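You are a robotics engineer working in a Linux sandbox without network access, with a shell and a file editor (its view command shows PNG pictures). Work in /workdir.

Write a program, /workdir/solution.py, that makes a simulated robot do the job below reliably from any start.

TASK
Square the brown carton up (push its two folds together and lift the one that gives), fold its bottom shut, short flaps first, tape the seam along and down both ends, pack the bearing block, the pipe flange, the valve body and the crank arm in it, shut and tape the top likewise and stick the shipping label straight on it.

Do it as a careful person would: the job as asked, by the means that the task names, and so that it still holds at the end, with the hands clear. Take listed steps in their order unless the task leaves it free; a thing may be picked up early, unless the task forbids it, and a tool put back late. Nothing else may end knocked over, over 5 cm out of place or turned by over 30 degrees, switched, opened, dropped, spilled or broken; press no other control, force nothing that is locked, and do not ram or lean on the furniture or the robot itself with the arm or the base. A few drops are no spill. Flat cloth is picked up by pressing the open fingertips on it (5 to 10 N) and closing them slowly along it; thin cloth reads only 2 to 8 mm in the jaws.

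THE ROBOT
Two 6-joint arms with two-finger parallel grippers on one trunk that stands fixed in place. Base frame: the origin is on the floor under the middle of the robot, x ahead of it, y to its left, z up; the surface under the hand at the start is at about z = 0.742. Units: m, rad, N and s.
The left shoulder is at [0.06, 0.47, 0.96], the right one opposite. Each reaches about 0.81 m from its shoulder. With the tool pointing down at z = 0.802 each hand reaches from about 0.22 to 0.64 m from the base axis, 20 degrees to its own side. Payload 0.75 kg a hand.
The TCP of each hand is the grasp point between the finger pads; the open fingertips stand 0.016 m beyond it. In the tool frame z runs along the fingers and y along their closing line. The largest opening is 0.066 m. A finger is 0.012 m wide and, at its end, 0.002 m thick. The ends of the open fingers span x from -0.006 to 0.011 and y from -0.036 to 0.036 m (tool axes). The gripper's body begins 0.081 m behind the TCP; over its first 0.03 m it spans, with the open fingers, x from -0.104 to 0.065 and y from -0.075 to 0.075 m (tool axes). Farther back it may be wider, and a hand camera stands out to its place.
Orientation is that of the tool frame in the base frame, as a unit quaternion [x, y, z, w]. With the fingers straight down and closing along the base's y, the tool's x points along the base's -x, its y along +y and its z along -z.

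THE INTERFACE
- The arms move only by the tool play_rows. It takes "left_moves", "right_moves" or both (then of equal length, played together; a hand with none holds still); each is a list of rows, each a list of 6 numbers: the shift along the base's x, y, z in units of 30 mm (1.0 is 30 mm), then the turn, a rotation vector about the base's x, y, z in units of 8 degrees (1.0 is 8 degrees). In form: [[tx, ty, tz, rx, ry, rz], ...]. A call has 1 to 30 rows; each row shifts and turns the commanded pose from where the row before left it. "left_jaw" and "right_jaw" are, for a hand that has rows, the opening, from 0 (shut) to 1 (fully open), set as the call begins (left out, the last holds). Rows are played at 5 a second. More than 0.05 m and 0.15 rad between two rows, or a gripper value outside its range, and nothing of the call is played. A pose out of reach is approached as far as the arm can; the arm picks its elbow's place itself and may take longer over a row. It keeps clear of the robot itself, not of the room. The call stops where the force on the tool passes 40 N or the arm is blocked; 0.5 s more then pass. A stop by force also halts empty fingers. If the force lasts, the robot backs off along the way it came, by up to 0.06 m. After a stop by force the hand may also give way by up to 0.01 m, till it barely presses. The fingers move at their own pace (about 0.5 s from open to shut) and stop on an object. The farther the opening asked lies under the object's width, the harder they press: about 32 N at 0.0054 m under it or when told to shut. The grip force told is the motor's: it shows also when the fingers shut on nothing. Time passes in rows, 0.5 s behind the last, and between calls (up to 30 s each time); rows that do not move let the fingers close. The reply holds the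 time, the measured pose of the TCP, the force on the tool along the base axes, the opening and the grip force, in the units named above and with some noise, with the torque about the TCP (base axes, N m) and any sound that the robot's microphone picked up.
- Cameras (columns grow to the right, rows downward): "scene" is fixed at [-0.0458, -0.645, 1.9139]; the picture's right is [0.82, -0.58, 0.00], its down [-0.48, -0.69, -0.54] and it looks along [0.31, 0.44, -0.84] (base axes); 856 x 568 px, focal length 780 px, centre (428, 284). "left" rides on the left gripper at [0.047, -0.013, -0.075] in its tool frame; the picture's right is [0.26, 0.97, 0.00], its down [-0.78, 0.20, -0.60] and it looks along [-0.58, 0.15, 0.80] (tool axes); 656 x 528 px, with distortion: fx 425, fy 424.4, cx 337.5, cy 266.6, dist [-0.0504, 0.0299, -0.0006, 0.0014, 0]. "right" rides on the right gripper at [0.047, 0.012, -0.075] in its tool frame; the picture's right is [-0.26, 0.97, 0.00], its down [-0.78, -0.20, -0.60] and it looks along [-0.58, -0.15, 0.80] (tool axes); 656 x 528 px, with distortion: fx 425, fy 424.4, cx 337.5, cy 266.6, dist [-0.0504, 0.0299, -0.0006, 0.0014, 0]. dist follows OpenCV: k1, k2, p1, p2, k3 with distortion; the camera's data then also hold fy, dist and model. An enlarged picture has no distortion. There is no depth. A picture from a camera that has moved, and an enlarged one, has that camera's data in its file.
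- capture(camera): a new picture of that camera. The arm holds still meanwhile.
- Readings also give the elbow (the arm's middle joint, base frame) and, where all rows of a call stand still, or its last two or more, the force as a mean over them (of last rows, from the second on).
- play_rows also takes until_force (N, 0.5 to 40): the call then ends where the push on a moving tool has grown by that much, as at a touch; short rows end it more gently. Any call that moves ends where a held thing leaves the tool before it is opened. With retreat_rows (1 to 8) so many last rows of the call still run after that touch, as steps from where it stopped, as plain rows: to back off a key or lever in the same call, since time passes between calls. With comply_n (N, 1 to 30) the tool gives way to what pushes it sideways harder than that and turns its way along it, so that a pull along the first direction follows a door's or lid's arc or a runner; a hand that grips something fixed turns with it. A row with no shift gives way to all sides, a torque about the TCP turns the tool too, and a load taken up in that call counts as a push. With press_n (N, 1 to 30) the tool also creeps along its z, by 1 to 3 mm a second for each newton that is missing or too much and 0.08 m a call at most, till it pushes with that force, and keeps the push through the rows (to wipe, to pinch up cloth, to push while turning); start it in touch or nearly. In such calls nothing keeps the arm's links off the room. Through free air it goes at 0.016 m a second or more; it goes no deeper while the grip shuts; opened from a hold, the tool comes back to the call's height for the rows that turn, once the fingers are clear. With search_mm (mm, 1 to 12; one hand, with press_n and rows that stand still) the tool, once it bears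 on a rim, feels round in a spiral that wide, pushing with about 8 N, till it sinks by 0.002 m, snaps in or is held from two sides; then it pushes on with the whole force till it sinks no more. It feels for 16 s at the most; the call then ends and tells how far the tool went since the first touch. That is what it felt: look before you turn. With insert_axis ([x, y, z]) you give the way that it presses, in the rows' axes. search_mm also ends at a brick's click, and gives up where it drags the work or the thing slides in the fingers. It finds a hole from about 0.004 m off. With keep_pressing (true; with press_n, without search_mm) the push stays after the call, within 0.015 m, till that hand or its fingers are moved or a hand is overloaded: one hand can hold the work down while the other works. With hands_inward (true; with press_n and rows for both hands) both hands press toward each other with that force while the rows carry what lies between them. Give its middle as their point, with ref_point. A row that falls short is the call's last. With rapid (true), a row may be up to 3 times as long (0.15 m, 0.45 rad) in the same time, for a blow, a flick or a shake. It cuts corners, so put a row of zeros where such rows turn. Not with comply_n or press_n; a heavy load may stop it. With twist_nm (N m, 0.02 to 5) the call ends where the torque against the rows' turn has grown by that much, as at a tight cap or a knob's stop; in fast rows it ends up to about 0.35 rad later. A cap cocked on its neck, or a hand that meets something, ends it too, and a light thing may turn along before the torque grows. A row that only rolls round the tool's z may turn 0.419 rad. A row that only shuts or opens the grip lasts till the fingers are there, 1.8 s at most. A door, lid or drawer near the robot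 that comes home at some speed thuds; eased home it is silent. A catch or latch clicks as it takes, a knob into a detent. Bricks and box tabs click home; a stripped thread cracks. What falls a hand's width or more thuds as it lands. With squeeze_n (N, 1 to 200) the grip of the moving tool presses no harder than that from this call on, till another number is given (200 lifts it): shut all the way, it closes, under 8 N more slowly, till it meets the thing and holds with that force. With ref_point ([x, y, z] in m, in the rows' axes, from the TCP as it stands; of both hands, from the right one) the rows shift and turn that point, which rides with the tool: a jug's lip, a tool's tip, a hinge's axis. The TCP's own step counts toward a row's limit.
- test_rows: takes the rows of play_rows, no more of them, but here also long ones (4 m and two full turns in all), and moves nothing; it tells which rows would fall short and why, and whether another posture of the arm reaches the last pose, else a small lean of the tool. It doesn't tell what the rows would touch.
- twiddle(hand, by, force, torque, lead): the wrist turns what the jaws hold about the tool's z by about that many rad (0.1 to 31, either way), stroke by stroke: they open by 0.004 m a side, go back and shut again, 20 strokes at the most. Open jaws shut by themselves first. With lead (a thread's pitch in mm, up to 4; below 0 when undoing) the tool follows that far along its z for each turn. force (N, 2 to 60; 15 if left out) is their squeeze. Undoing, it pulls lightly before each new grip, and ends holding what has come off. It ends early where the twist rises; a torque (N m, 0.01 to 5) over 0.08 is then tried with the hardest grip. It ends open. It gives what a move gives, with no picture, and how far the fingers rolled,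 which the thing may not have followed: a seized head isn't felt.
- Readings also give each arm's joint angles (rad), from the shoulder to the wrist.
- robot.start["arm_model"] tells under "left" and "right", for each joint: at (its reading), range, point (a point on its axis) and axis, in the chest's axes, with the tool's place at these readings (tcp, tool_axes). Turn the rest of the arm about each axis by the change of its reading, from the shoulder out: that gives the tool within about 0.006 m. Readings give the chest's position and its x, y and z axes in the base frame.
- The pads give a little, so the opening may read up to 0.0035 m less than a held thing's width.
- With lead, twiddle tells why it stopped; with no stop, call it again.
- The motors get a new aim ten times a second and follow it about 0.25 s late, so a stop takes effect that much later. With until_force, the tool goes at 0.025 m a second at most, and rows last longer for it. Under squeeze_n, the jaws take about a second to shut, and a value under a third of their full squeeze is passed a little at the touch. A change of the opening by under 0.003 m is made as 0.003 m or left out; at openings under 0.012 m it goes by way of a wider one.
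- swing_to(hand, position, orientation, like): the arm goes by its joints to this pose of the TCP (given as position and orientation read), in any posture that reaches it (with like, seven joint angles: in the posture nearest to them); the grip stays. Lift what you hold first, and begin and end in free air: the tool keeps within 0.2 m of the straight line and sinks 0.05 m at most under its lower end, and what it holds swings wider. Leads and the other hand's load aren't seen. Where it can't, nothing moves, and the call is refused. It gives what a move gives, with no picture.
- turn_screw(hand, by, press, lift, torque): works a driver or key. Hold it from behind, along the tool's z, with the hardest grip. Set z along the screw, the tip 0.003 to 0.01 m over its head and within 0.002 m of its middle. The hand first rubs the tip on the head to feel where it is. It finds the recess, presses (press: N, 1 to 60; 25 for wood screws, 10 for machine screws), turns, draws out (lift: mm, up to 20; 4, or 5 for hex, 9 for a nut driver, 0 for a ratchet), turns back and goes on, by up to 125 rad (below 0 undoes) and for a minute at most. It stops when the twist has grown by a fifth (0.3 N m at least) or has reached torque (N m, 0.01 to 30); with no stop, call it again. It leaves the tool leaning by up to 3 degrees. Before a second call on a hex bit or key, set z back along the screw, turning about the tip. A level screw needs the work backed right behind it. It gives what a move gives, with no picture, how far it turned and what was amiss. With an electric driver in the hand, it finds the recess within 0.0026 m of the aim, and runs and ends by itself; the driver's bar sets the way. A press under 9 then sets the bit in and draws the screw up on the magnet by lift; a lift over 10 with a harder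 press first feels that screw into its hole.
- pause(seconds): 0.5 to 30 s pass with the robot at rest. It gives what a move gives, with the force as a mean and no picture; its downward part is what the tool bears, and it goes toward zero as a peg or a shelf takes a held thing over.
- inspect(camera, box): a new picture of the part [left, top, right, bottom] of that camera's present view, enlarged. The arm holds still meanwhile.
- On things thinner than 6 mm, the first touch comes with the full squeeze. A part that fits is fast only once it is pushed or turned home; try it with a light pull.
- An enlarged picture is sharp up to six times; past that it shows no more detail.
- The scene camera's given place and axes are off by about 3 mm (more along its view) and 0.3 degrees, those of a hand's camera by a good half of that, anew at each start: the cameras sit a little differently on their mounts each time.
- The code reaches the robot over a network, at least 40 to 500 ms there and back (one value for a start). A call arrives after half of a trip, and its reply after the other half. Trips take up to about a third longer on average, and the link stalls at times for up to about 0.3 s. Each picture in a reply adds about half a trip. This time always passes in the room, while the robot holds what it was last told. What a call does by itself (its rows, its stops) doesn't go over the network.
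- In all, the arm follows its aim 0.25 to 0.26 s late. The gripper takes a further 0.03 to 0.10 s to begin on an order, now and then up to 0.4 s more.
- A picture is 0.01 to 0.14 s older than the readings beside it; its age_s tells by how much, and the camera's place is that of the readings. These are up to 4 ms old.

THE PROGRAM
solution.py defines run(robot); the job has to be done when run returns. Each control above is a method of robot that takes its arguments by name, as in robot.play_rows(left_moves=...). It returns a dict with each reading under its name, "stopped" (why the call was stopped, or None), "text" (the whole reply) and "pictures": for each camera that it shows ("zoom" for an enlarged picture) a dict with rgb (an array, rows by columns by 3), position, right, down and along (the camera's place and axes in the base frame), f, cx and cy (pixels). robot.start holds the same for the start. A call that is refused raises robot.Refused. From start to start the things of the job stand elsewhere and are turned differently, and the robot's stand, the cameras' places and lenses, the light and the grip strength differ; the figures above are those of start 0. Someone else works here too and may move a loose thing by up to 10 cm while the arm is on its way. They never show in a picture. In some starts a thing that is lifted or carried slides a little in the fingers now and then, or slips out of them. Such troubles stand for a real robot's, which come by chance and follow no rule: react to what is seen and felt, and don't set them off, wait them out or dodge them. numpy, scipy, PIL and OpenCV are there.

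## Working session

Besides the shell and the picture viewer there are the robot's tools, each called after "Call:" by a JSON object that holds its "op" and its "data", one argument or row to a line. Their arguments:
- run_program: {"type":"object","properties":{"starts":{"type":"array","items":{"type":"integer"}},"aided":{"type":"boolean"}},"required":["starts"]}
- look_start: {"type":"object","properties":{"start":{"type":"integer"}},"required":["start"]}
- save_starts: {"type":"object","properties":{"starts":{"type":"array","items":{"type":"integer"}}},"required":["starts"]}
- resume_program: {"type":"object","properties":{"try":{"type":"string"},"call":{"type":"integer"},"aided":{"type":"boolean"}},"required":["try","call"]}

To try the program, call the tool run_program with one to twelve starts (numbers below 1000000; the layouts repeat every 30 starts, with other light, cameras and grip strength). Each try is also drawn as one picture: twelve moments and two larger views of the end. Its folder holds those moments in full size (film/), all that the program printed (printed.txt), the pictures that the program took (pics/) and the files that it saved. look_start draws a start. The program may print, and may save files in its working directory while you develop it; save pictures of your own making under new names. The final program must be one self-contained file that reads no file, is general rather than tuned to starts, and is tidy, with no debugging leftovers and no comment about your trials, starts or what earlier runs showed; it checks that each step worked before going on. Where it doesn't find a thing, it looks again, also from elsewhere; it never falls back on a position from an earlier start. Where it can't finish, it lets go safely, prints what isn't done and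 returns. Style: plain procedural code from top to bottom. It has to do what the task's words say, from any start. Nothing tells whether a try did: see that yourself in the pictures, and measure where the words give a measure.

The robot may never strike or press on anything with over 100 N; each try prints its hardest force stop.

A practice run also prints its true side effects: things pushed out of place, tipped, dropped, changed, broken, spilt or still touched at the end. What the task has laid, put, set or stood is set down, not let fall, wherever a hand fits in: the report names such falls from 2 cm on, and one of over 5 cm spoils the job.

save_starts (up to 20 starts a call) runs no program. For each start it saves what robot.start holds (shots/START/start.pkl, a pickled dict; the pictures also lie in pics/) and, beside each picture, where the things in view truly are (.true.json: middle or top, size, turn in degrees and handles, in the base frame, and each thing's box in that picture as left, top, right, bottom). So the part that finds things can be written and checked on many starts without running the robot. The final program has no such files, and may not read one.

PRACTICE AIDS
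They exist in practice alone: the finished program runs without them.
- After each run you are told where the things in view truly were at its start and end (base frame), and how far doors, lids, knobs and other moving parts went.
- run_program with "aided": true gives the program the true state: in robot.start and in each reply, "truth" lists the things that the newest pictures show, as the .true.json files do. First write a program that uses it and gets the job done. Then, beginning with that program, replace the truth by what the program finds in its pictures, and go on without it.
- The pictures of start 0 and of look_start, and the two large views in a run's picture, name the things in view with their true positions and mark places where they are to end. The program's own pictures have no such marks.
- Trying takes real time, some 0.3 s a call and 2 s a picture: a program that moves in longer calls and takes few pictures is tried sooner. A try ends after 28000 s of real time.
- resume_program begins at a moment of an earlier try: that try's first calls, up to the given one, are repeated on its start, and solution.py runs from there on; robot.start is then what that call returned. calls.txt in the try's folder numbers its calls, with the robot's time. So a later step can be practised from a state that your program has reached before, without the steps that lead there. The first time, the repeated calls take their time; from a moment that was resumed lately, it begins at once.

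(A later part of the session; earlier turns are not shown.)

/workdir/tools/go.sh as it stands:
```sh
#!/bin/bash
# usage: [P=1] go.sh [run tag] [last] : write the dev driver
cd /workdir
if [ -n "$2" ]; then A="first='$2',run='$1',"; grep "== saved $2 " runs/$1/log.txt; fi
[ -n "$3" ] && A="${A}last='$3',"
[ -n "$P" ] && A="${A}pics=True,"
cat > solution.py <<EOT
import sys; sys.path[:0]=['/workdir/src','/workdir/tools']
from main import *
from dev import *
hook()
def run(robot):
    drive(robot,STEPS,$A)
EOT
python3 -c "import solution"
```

Call:
{"op": "run_program", "data": {
  "starts": [91,93]
}}

```text
start 91: the program ran to its end; ended at 1291 s after 866 calls; force stops 0; side effects: none; picture: runs/114_start91/film.png
truly, at the start (base frame, m): brown carton middle [0.473, 0.07, 0.744], turned -94.0 degrees; bearing block middle [0.339, 0.483, 0.754], turned -94.0 degrees; brown carton inside top [0.428, 0.073, 0.82], turned -94.0 degrees; pipe flange middle [0.317, -0.331, 0.756], turned 78.0 degrees; valve body middle [0.346, 0.31, 0.757], turned 95.0 degrees; crank arm middle [0.289, -0.498, 0.752], turned 91.0 degrees; shipping label middle [0.474, 0.306, 0.815], turned -95.0 degrees; brown carton left bottom flap middle [0.39, 0.111, 0.75], turned to 0.0 degrees (shut 90.0, open 0.0); brown carton front bottom flap middle [0.384, 0.076, 0.744], turned to 0.0 degrees (shut 90.0, open 0.0); brown carton back bottom flap middle [0.373, -0.073, 0.753], turned to 0.0 degrees (shut 90.0, open 0.0); brown carton left wall middle [0.475, 0.105, 0.75], turned to 2.0 degrees (shut 90.0, open 0.0); brown carton right bottom flap middle [0.374, -0.109, 0.746], turned to -0.0 degrees (shut 90.0, open 0.0); label feeder middle [0.5, 0.304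, 0.777], turned -95.0 degrees; brown carton back wall middle [0.462, -0.08, 0.753], turned to 178.0 degrees (shut 90.0, open 0.0); brown carton right wall middle [0.459, -0.115, 0.746], turned to 2.0 degrees (shut 90.0, open 0.0); brown carton left top flap middle [0.56, 0.099, 0.75], turned to 0.0 degrees (shut 90.0, open 0.0)
truly, at the end (base frame, m): brown carton middle [0.381, 0.045, 0.794], turned -25.0 degrees; shipping label middle [0.365, 0.006, 0.847], turned -115.0 degrees; label feeder middle [0.5, 0.304, 0.777], turned -95.0 degrees; red tape gun middle [0.517, -0.389, 0.769], turned -9.0 degrees; brown carton back wall middle [0.322, -0.097, 0.794], turned to 92.4 degrees (shut 90.0, open 0.0); brown carton back top flap middle [0.338, -0.063, 0.845], turned to 90.0 degrees (shut 90.0, open 0.0); brown carton right top flap middle [0.418, -0.059, 0.841], turned to 90.0 degrees (shut 90.0, open 0.0); brown carton right wall middle [0.453, -0.073, 0.794], turned to 87.6 degrees (shut 90.0, open 0.0); brown carton left top flap middle [0.285, 0.006, 0.841], turned to 90.0 degrees (shut 90.0, open 0.0); brown carton front top flap middle [0.365, 0.01, 0.845], turned to 90.3 degrees (shut 90.0, open 0.0); brown carton left wall middle [0.25, 0.021, 0.794], turned to 87.6 degrees (shut 90.0, open 0.0)
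truly, parts that move: brown carton left bottom flap turns from 90 (shut) to 0 (open) degrees: 0 at the start, 0 to 140.6 on the way, 89.7 at the end; brown carton front bottom flap turns from 90 (shut) to 0 (open) degrees: 0 at the start, -0.4 to 90.3 on the way, 90 at the end; brown carton back bottom flap turns from 90 (shut) to 0 (open) degrees: 0 at the start, -0.2 to 90.3 on the way, 90 at the end; brown carton left wall turns from 90 (shut) to 0 (open) degrees: 2 at the start, 2 to 135 on the way, 87.6 at the end; brown carton right bottom flap turns from 90 (shut) to 0 (open) degrees: -0 at the start, -0 to 145 on the way, 89.7 at the end; brown carton back wall turns from 90 (shut) to 0 (open) degrees: 178 at the start, 45 to 178 on the way, 92.4 at the end; brown carton right wall turns from 90 (shut) to 0 (open) degrees: 2 at the start, 2 to 135 on the way, 87.6 at the end; brown carton left top flap turns from 90 (shut) to 0 (open) degrees: 0 at the start, 0 to 138.6 on the way, 90 at the end
The carton is packed, taped and labelled.

start 93: the program ran to its end; ended at 1340 s after 834 calls; force stops 0; side effects: none; picture: runs/114_start93/film.png
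truly, at the start (base frame, m): brown carton middle [0.393, -0.025, 0.744], turned -77.0 degrees; bearing block middle [0.323, 0.351, 0.754], turned 129.0 degrees; brown carton inside top [0.349, -0.035, 0.82], turned -77.0 degrees; pipe flange middle [0.288, -0.272, 0.756], turned -89.0 degrees; valve body middle [0.308, 0.479, 0.757], turned 122.0 degrees; crank arm middle [0.334, -0.504, 0.752], turned 36.0 degrees; shipping label middle [0.45, 0.308, 0.815], turned -100.0 degrees; brown carton back bottom flap middle [0.339, -0.191, 0.753], turned to 0.0 degrees (shut 90.0, open 0.0); brown carton left wall middle [0.385, 0.009, 0.75], turned to 2.0 degrees (shut 90.0, open 0.0); brown carton left bottom flap middle [0.302, -0.01, 0.75], turned to 0.0 degrees (shut 90.0, open 0.0); brown carton back wall middle [0.426, -0.171, 0.753], turned to 178.0 degrees (shut 90.0, open 0.0); brown carton front bottom flap middle [0.306, -0.045, 0.744], turned to 0.0 degrees (shut 90.0, open 0.0); brown carton left top flap middle [0.468, 0.028, 0.75], turned to 0.0 degrees (shut 90.0, open 0.0); label feeder middle [0.475, 0.303, 0.777], turned -100.0 degrees; brown carton front top flap middle [0.479, -0.005, 0.744], turned to 0.0 degrees (shut 90.0, open 0.0); brown carton back top flap middle [0.513, -0.152, 0.753], turned to 0.0 degrees (shut 90.0, open 0.0)
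truly, at the end (base frame, m): brown carton middle [0.376, 0.035, 0.794], turned -23.0 degrees; shipping label middle [0.364, -0.002, 0.847], turned -113.0 degrees; label feeder middle [0.475, 0.303, 0.777], turned -100.0 degrees; brown carton back wall middle [0.32, -0.108, 0.794], turned to 91.7 degrees (shut 90.0, open 0.0); red tape gun middle [0.523, -0.329, 0.769], turned 31.0 degrees; brown carton back top flap middle [0.335, -0.073, 0.845], turned to 89.8 degrees (shut 90.0, open 0.0); brown carton right wall middle [0.451, -0.08, 0.794], turned to 88.3 degrees (shut 90.0, open 0.0); brown carton left top flap middle [0.28, -0.007, 0.841], turned to 90.0 degrees (shut 90.0, open 0.0); brown carton front top flap middle [0.361, 0.0, 0.845], turned to 90.3 degrees (shut 90.0, open 0.0); brown carton left wall middle [0.245, 0.007, 0.794], turned to 88.3 degrees (shut 90.0, open 0.0)
truly, parts that move: brown carton back bottom flap turns from 90 (shut) to 0 (open) degrees: 0 at the start, 0 to 90.3 on the way, 89.9 at the end; brown carton left wall turns from 90 (shut) to 0 (open) degrees: 2 at the start, 2 to 135 on the way, 88.3 at the end; brown carton left bottom flap turns from 90 (shut) to 0 (open) degrees: 0 at the start, 0 to 150.1 on the way, 89.7 at the end; brown carton back wall turns from 90 (shut) to 0 (open) degrees: 178 at the start, 45 to 178 on the way, 91.7 at the end; brown carton front bottom flap turns from 90 (shut) to 0 (open) degrees: 0 at the start, 0 to 90.3 on the way, 90 at the end; brown carton left top flap turns from 90 (shut) to 0 (open) degrees: 0 at the start, 0 to 138.6 on the way, 90 at the end; brown carton front top flap turns from 90 (shut) to 0 (open) degrees: 0 at the start, -80.3 to 90.4 on the way, 90.3 at the end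; brown carton back top flap turns from 90 (shut) to 0 (open) degrees: 0 at the start, -81.3 to 90.4 on the way, 89.8 at the end
The carton is packed, taped and labelled.
```

View /workdir/runs/114_start91/film.png

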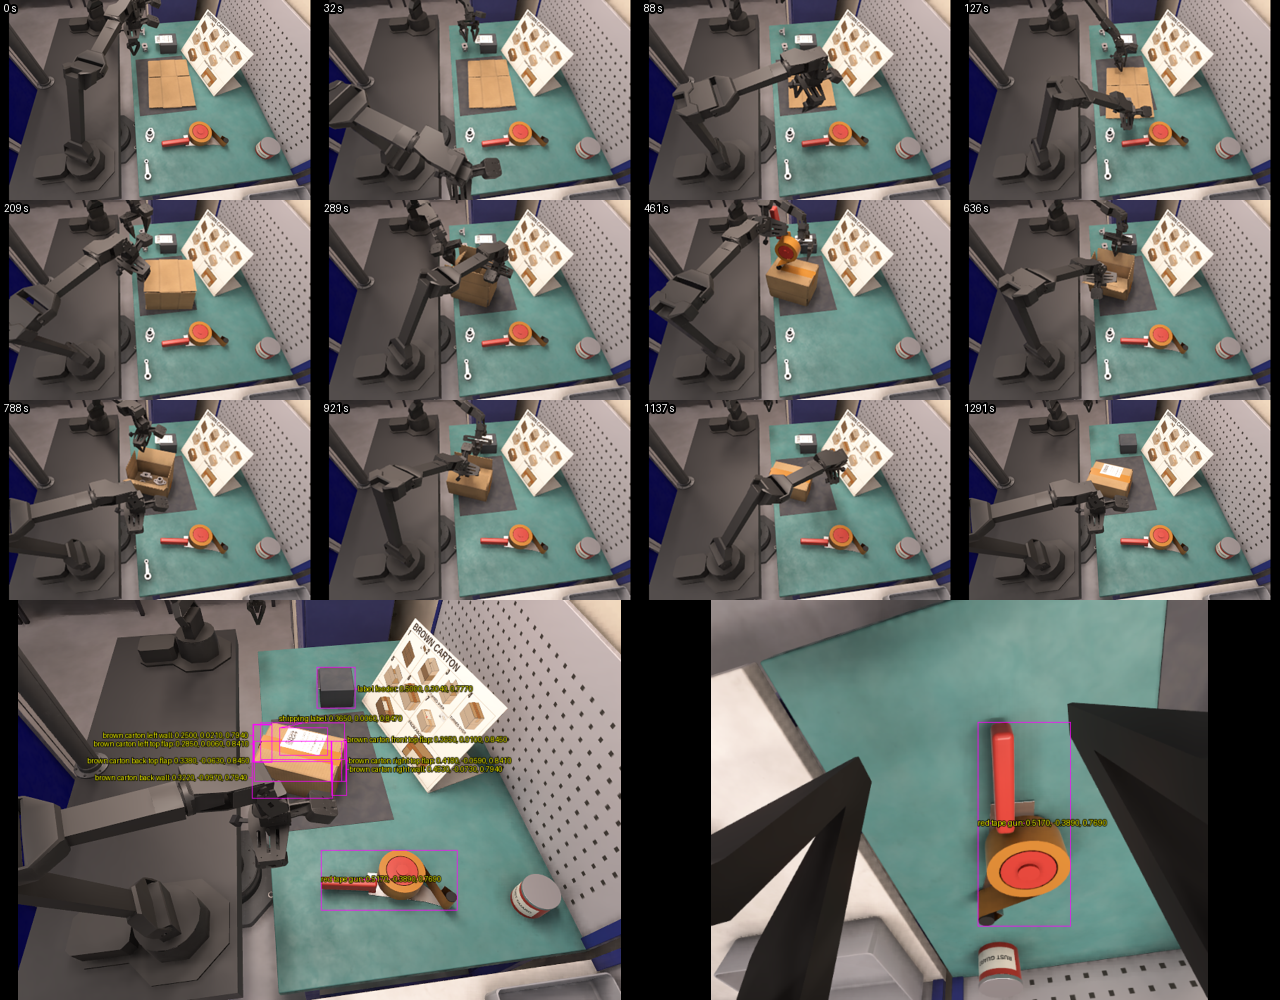

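```bash
cd /workdir && cp solution.py tools/built_114.py && cp -r src tools/src_114 && ls runs/114_start91 runs/114_start91/film && cat runs/114_start9*/printed.txt
```

```text
runs/114_start91:
calls.txt
film
film.png
pics
printed.txt
solution.py

runs/114_start91/film:
00_0s.png
01_32s.png
02_88s.png
03_127s.png
04_209s.png
05_289s.png
06_461s.png
07_636s.png
08_788s.png
09_921s.png
10_1137s.png
11_1291s.png
The carton is packed, taped and labelled.
The carton is packed, taped and labelled.
```

```bash
cd /workdir && tools/go.sh "" "" && cat src/dev.py | head -150
```

```text
import pickle,sys,os,json
import motion
from motion import *
LOG=[None]
def fmt(x):
    if isinstance(x,np.ndarray): return np.round(x,4).tolist() if x.dtype.kind=='f' else x.tolist()
    if isinstance(x,(float,np.floating)): return round(float(x),4)
    if isinstance(x,(tuple,list)): return [fmt(y) for y in x]
    if isinstance(x,dict): return {k:fmt(y) for k,y in x.items()}
    return x
def L(*a):
    if LOG[0] is None: LOG[0]=open('log.txt','w')
    print(*[fmt(x) for x in a],file=LOG[0],flush=True)
def hook():
    for m in list(sys.modules.values()):
        if getattr(m,'__file__','') and str(m.__file__).startswith('/workdir/src') and hasattr(m,'note'): m.note=L; m.peek=peek_; m.show_fit=show_fit_; m.bear_note=bear_note_; m.odd_note=odd_note_; m.tape_pictures=tape_pictures_; m.true_side=true_side_
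def save(S,tag):
    n=S['robot']._n-1+S.get('call0',0)
    d={k:v for k,v in S.items() if k not in('robot','views')}
    d['call0']=n
    d['scene']={k:v for k,v in d['scene'].items() if k in('rgb','T','f','c','camera','read')}
    pickle.dump(d,open(f'state_{tag}.pkl','wb')); L('== saved',tag,'call',n,'t',S['reply']['t'])
def load(robot,run,tag):
    S=pickle.load(open(f'/workdir/runs/{run}/state_{tag}.pkl','rb')); S['robot']=robot
    if 'joints' not in S:
        S['joints']={h:read_joints(S['reply'],h)+offsets(S,h) for h in HANDS};S['heading']={h:np.zeros(6) for h in HANDS}
    for k in('push','pushing'): S.setdefault(k,{h:np.zeros(3) for h in HANDS})
    if int(run[:3])<68:
        for h in HANDS: S['bias'][h][3:]=S['bias'][h][3:]@S['aim'][h][:3,:3]
    S.setdefault('point',{h:TIP for h in HANDS});S.setdefault('load',{h:(TIP,0.0) for h in HANDS})
    if int(run[:3])<73:
        for h in HANDS:
            S['bias'][h]=np.zeros(6);O=orders_for(S,h,[S['aim'][h]])[0][0];A=S['order'][h]
            S['bias'][h]=np.concatenate([A[:3,3]-O[:3,3],rotvec(O[:3,:3].T@A[:3,:3])])
    S.setdefault('scene known',True);S.setdefault('grip',None);S.setdefault('taken',{});S.setdefault("gun's place",S['things'].get('tape gun'))
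    return S
def truth(r):
    return {t['name'].replace('brown carton ',''):t for t in r.get('truth',[])}
def show(S,tag='',hands=HANDS):
    r=S['reply']
    for h in hands: L(tag,h,'t',r['t'],'tip',tip(S,h),'lag',(lag(S,h)[:3]*1000).round(1),(lag(S,h)[3:]/DEG).round(1),'F',r[h+'_contact_force'],'w',width(S,h))
def angles(S,tag='',r=None):
    t=truth(r or S['reply'])
    c=t.get('brown carton',{})
    if c: CARTON[0]=c
    up=c and c['centre'][2]<.83 and abs(c['tilt']-90)<30
    L(tag,c.get('centre'),c.get('yaw'),c.get('tilt'),' '.join(sorted(''.join(w[0] if w!='back' else 'k' for w in k.split())+'=%.0f'%v['now'] for k,v in t.items() if 'now' in v and abs(v['now'])>2.5 and k not in('back wall','right wall') and not (up and 'bottom' in k and abs(v['now']-90)<4))))
def snap(S,tag,c=(0.42,0,0.8),r=0.22,cams=()):
    uv=project(S['scene'],np.array(c)+block((-r*0.7,-r,-0.06),(r*0.7,r,r*0.5)))
    h,w=S['scene']['rgb'].shape[:2]
    k=min(1,max(np.ptp(uv[:,0])/w,np.ptp(uv[:,1])/h,1/6));size=k*vec(w,h)
    co=np.clip((uv.min(0)+uv.max(0)-size)/2,0,vec(w,h)-size)
    rr=S['robot'].inspect(camera='scene',box=[int(v) for v in (*co,*(co+size))])
    S['snapn']=S.get('snapn',0)+1
    cv2.imwrite(f"s_{S['snapn']:03d}_{tag}.png",rr['pictures']['zoom']['rgb'][...,::-1])
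    for cam in cams:
        cv2.imwrite(f"s_{S['snapn']:03d}_{tag}_{cam}.png",S['robot'].capture(camera=cam)['pictures'][cam]['rgb'][...,::-1])
    if 'truth' in rr: angles(S,tag,rr)
    return rr
def fold(S,tag='',cams=()):
    t=truth(snap(S,tag,cams=cams))
    return t['left wall']['now'] if 'left wall' in t else t['right wall']['now'] if 'right wall' in t else 180-t['back wall']['now']
def draw(v,groups):
    im=v['rgb'].copy()
    im[v['hidden']>0]=im[v['hidden']>0]//2+np.array([0,0,60],'u1')
    for name,sol in groups:
        s=(line_samples if sol.shape[1]==2 else outline_samples)(v,v['T'],sol,3)
        if len(s):
            for p in project(v,edge_points(sol.reshape(-1,3),s)): cv2.circle(im,(int(round(p[0])),int(round(p[1]))),1,(255,0,255),-1)
    return im
NF=[0]
def show_fit_(views,groups):
    NF[0]+=1
    cv2.imwrite(f'f_{NF[0]:03d}.png',np.hstack([cv2.resize(draw(v,groups),(int(v['rgb'].shape[1]*400/v['rgb'].shape[0]),400),interpolation=cv2.INTER_AREA) for v in views])[...,::-1])
def true_things(start):
    d=pickle.load(open('/workdir/tools/layouts.pkl','rb'))[start%30]
    return {n:t for n,t in d.items() if 'carton' not in n}
def true_obstacles(start):
    out=[]
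    for n,t in true_things(start).items():
        s=np.array(t['size'])/2;lo,hi=t['foot_top_z']
        if abs(t['tilt']-90)<30: s=s[[0,2,1]]
        out.append(at(pose((*t['centre'][:2],0),rz(t['yaw']*DEG)),block((-s[0],-s[1],lo),(s[0],s[1],hi))))
    return np.array(out)
def keep_view(v,tag):
    pickle.dump({k:v[k] for k in v if k in('rgb','T','f','c','camera','read','hidden','joints','jitter')},open(f'view_{tag}.pkl','wb'))
    cv2.imwrite(f's_v_{tag}.png',v['rgb'][...,::-1])
def load_view(path):
    v=pickle.load(open(path,'rb'))
    soft=cv2.GaussianBlur(v['rgb'].astype(np.float32),(0,0),0.7);log=np.log(soft+6)
    v.update(soft=soft,red=log[...,0]-log[...,1],blue=log[...,2]-log[...,1],light=log[...,1]);return v
def fake_things(S,start):
    from things import SHAPES,remember,thing_frame
    T=true_things(start);S['things']={};S['solids']={};S.setdefault('packed',[])
    for n in SHAPES:
        t=T.get(n) or T.get({'label':'shipping label','tape gun':'red tape gun'}.get(n))
        if t is None: t={'centre':{'tape gun':(.55,-.37),'valve body':(.3,.5),'label':(.58,.3)}[n],'yaw':-90 if n=='label' else 0}
        remember(S,n,thing_frame(*t['centre'][:2],(t['yaw']+90*(n=='label'))*DEG))
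TAGS='seen square up short1 tape1 over open packed short2 tape2 label'.split()
PICS=[False]
def peek_(S,tag,**k):
    if PICS[0] or tag in('STOP','FAILED'): snap(S,tag,**k)
    else: angles(S,tag)
def drive(robot,steps,first=None,last=None,run=None,pics=False,tags=None):
    import traceback,time,motion,main
    names=tags or TAGS; PICS[0]=pics
    S=load(robot,run,first) if first else motion.begin(robot)
    for n,(_,f) in list(zip(names,steps))[names.index(first)+1 if first else 0:names.index(last)+1 if last else None]:
        t0=time.process_time()
        try: f(S)
        except Exception as e:
            L('!! FAILED',n,repr(e),traceback.format_exc()[-600:] if not isinstance(e,Trouble) else '')
            print('FAILED',n,repr(e)); snap(S,'FAILED'); return S
        if n=='seen' and os.path.exists('/workdir/tools/CARD'): snap(S,'card',c=(0.78,0.0,0.85),r=0.2)
        save(S,n); L('cpu',round(time.process_time()-t0,1))
    if not last: main.clear_hands(S); snap(S,'end')
    return S
def bear_note_(S,k):
    r=lambda v:' '.join('%.1f'%x for x in v)
    angles(S,'bear %d L %s | %s R %s | %s'%(k,r(S['push']['left']),r(lag(S,'left')[:3]*1000),r(S['push']['right']),r(lag(S,'right')[:3]*1000)))
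def tape_strip(box,views,tag):
    from seam import seam_points
    P=seam_points(box,np.arange(-.215,.215,.0005),np.arange(-.06,.06,.0005))
    cv2.imwrite(f't_{tag}.png',np.vstack([sample(v['rgb'],project(v,P)).transpose(1,0,2) for v in views])[...,::-1])

def tape_pictures_(S,box):
    from seam import end_view
    box=box|{'flaps':box['flaps']|{k:np.pi/2 for k in (('front',-1),('back',-1),('left',-1),('right',-1))}}
    vs=[end_view(S,box,e) for e in (-1,1)]; tag=box['stance'][:2]
    for v,e in zip(vs,'ab'): keep_view(v,tag+e)
    pickle.dump(box,open(f'box_{tag}.pkl','wb')); tape_strip(box,vs,tag)

CARTON=[None]
def true_side_(S):
    t=truth(S['reply']); g=t.get('red tape gun'); c=t.get('brown carton') or CARTON[0]
    if not g or not c: return '?'
    a=c['yaw']*DEG; yh=vec(-np.sin(a),np.cos(a),0); up=1 if abs(wrap(a-150*DEG))<1.5 else -1
    G=tool(S,'right')@inv(S['grip']); dy=wrap((g['yaw']-c['yaw']+180)*DEG+np.pi*(up<0)); flat=abs(G[2,0])<.8
    return '[z %.0f y %.0f %s]'%((g['foot_top_z'][0]+.012-c['centre'][2]-.0518)*1000,((np.array(g['centre'])-c['centre'])@yh*up-.0768*up-(.15*np.sin(dy) if flat else .1415*np.sin((g['tilt']-90)*DEG)))*1000,'yaw %.0f'%(dy/DEG) if flat else 't%s'%g['tilt'])

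def odd_note_(S):
    for l in S['reply']['text'].split('\n'):
        if l.strip() and not l.startswith(('t:','left_','right_','chest','truth','heard: rip','heard: snap','left joints allow','right joints allow')): L('odd',l[:200])
```

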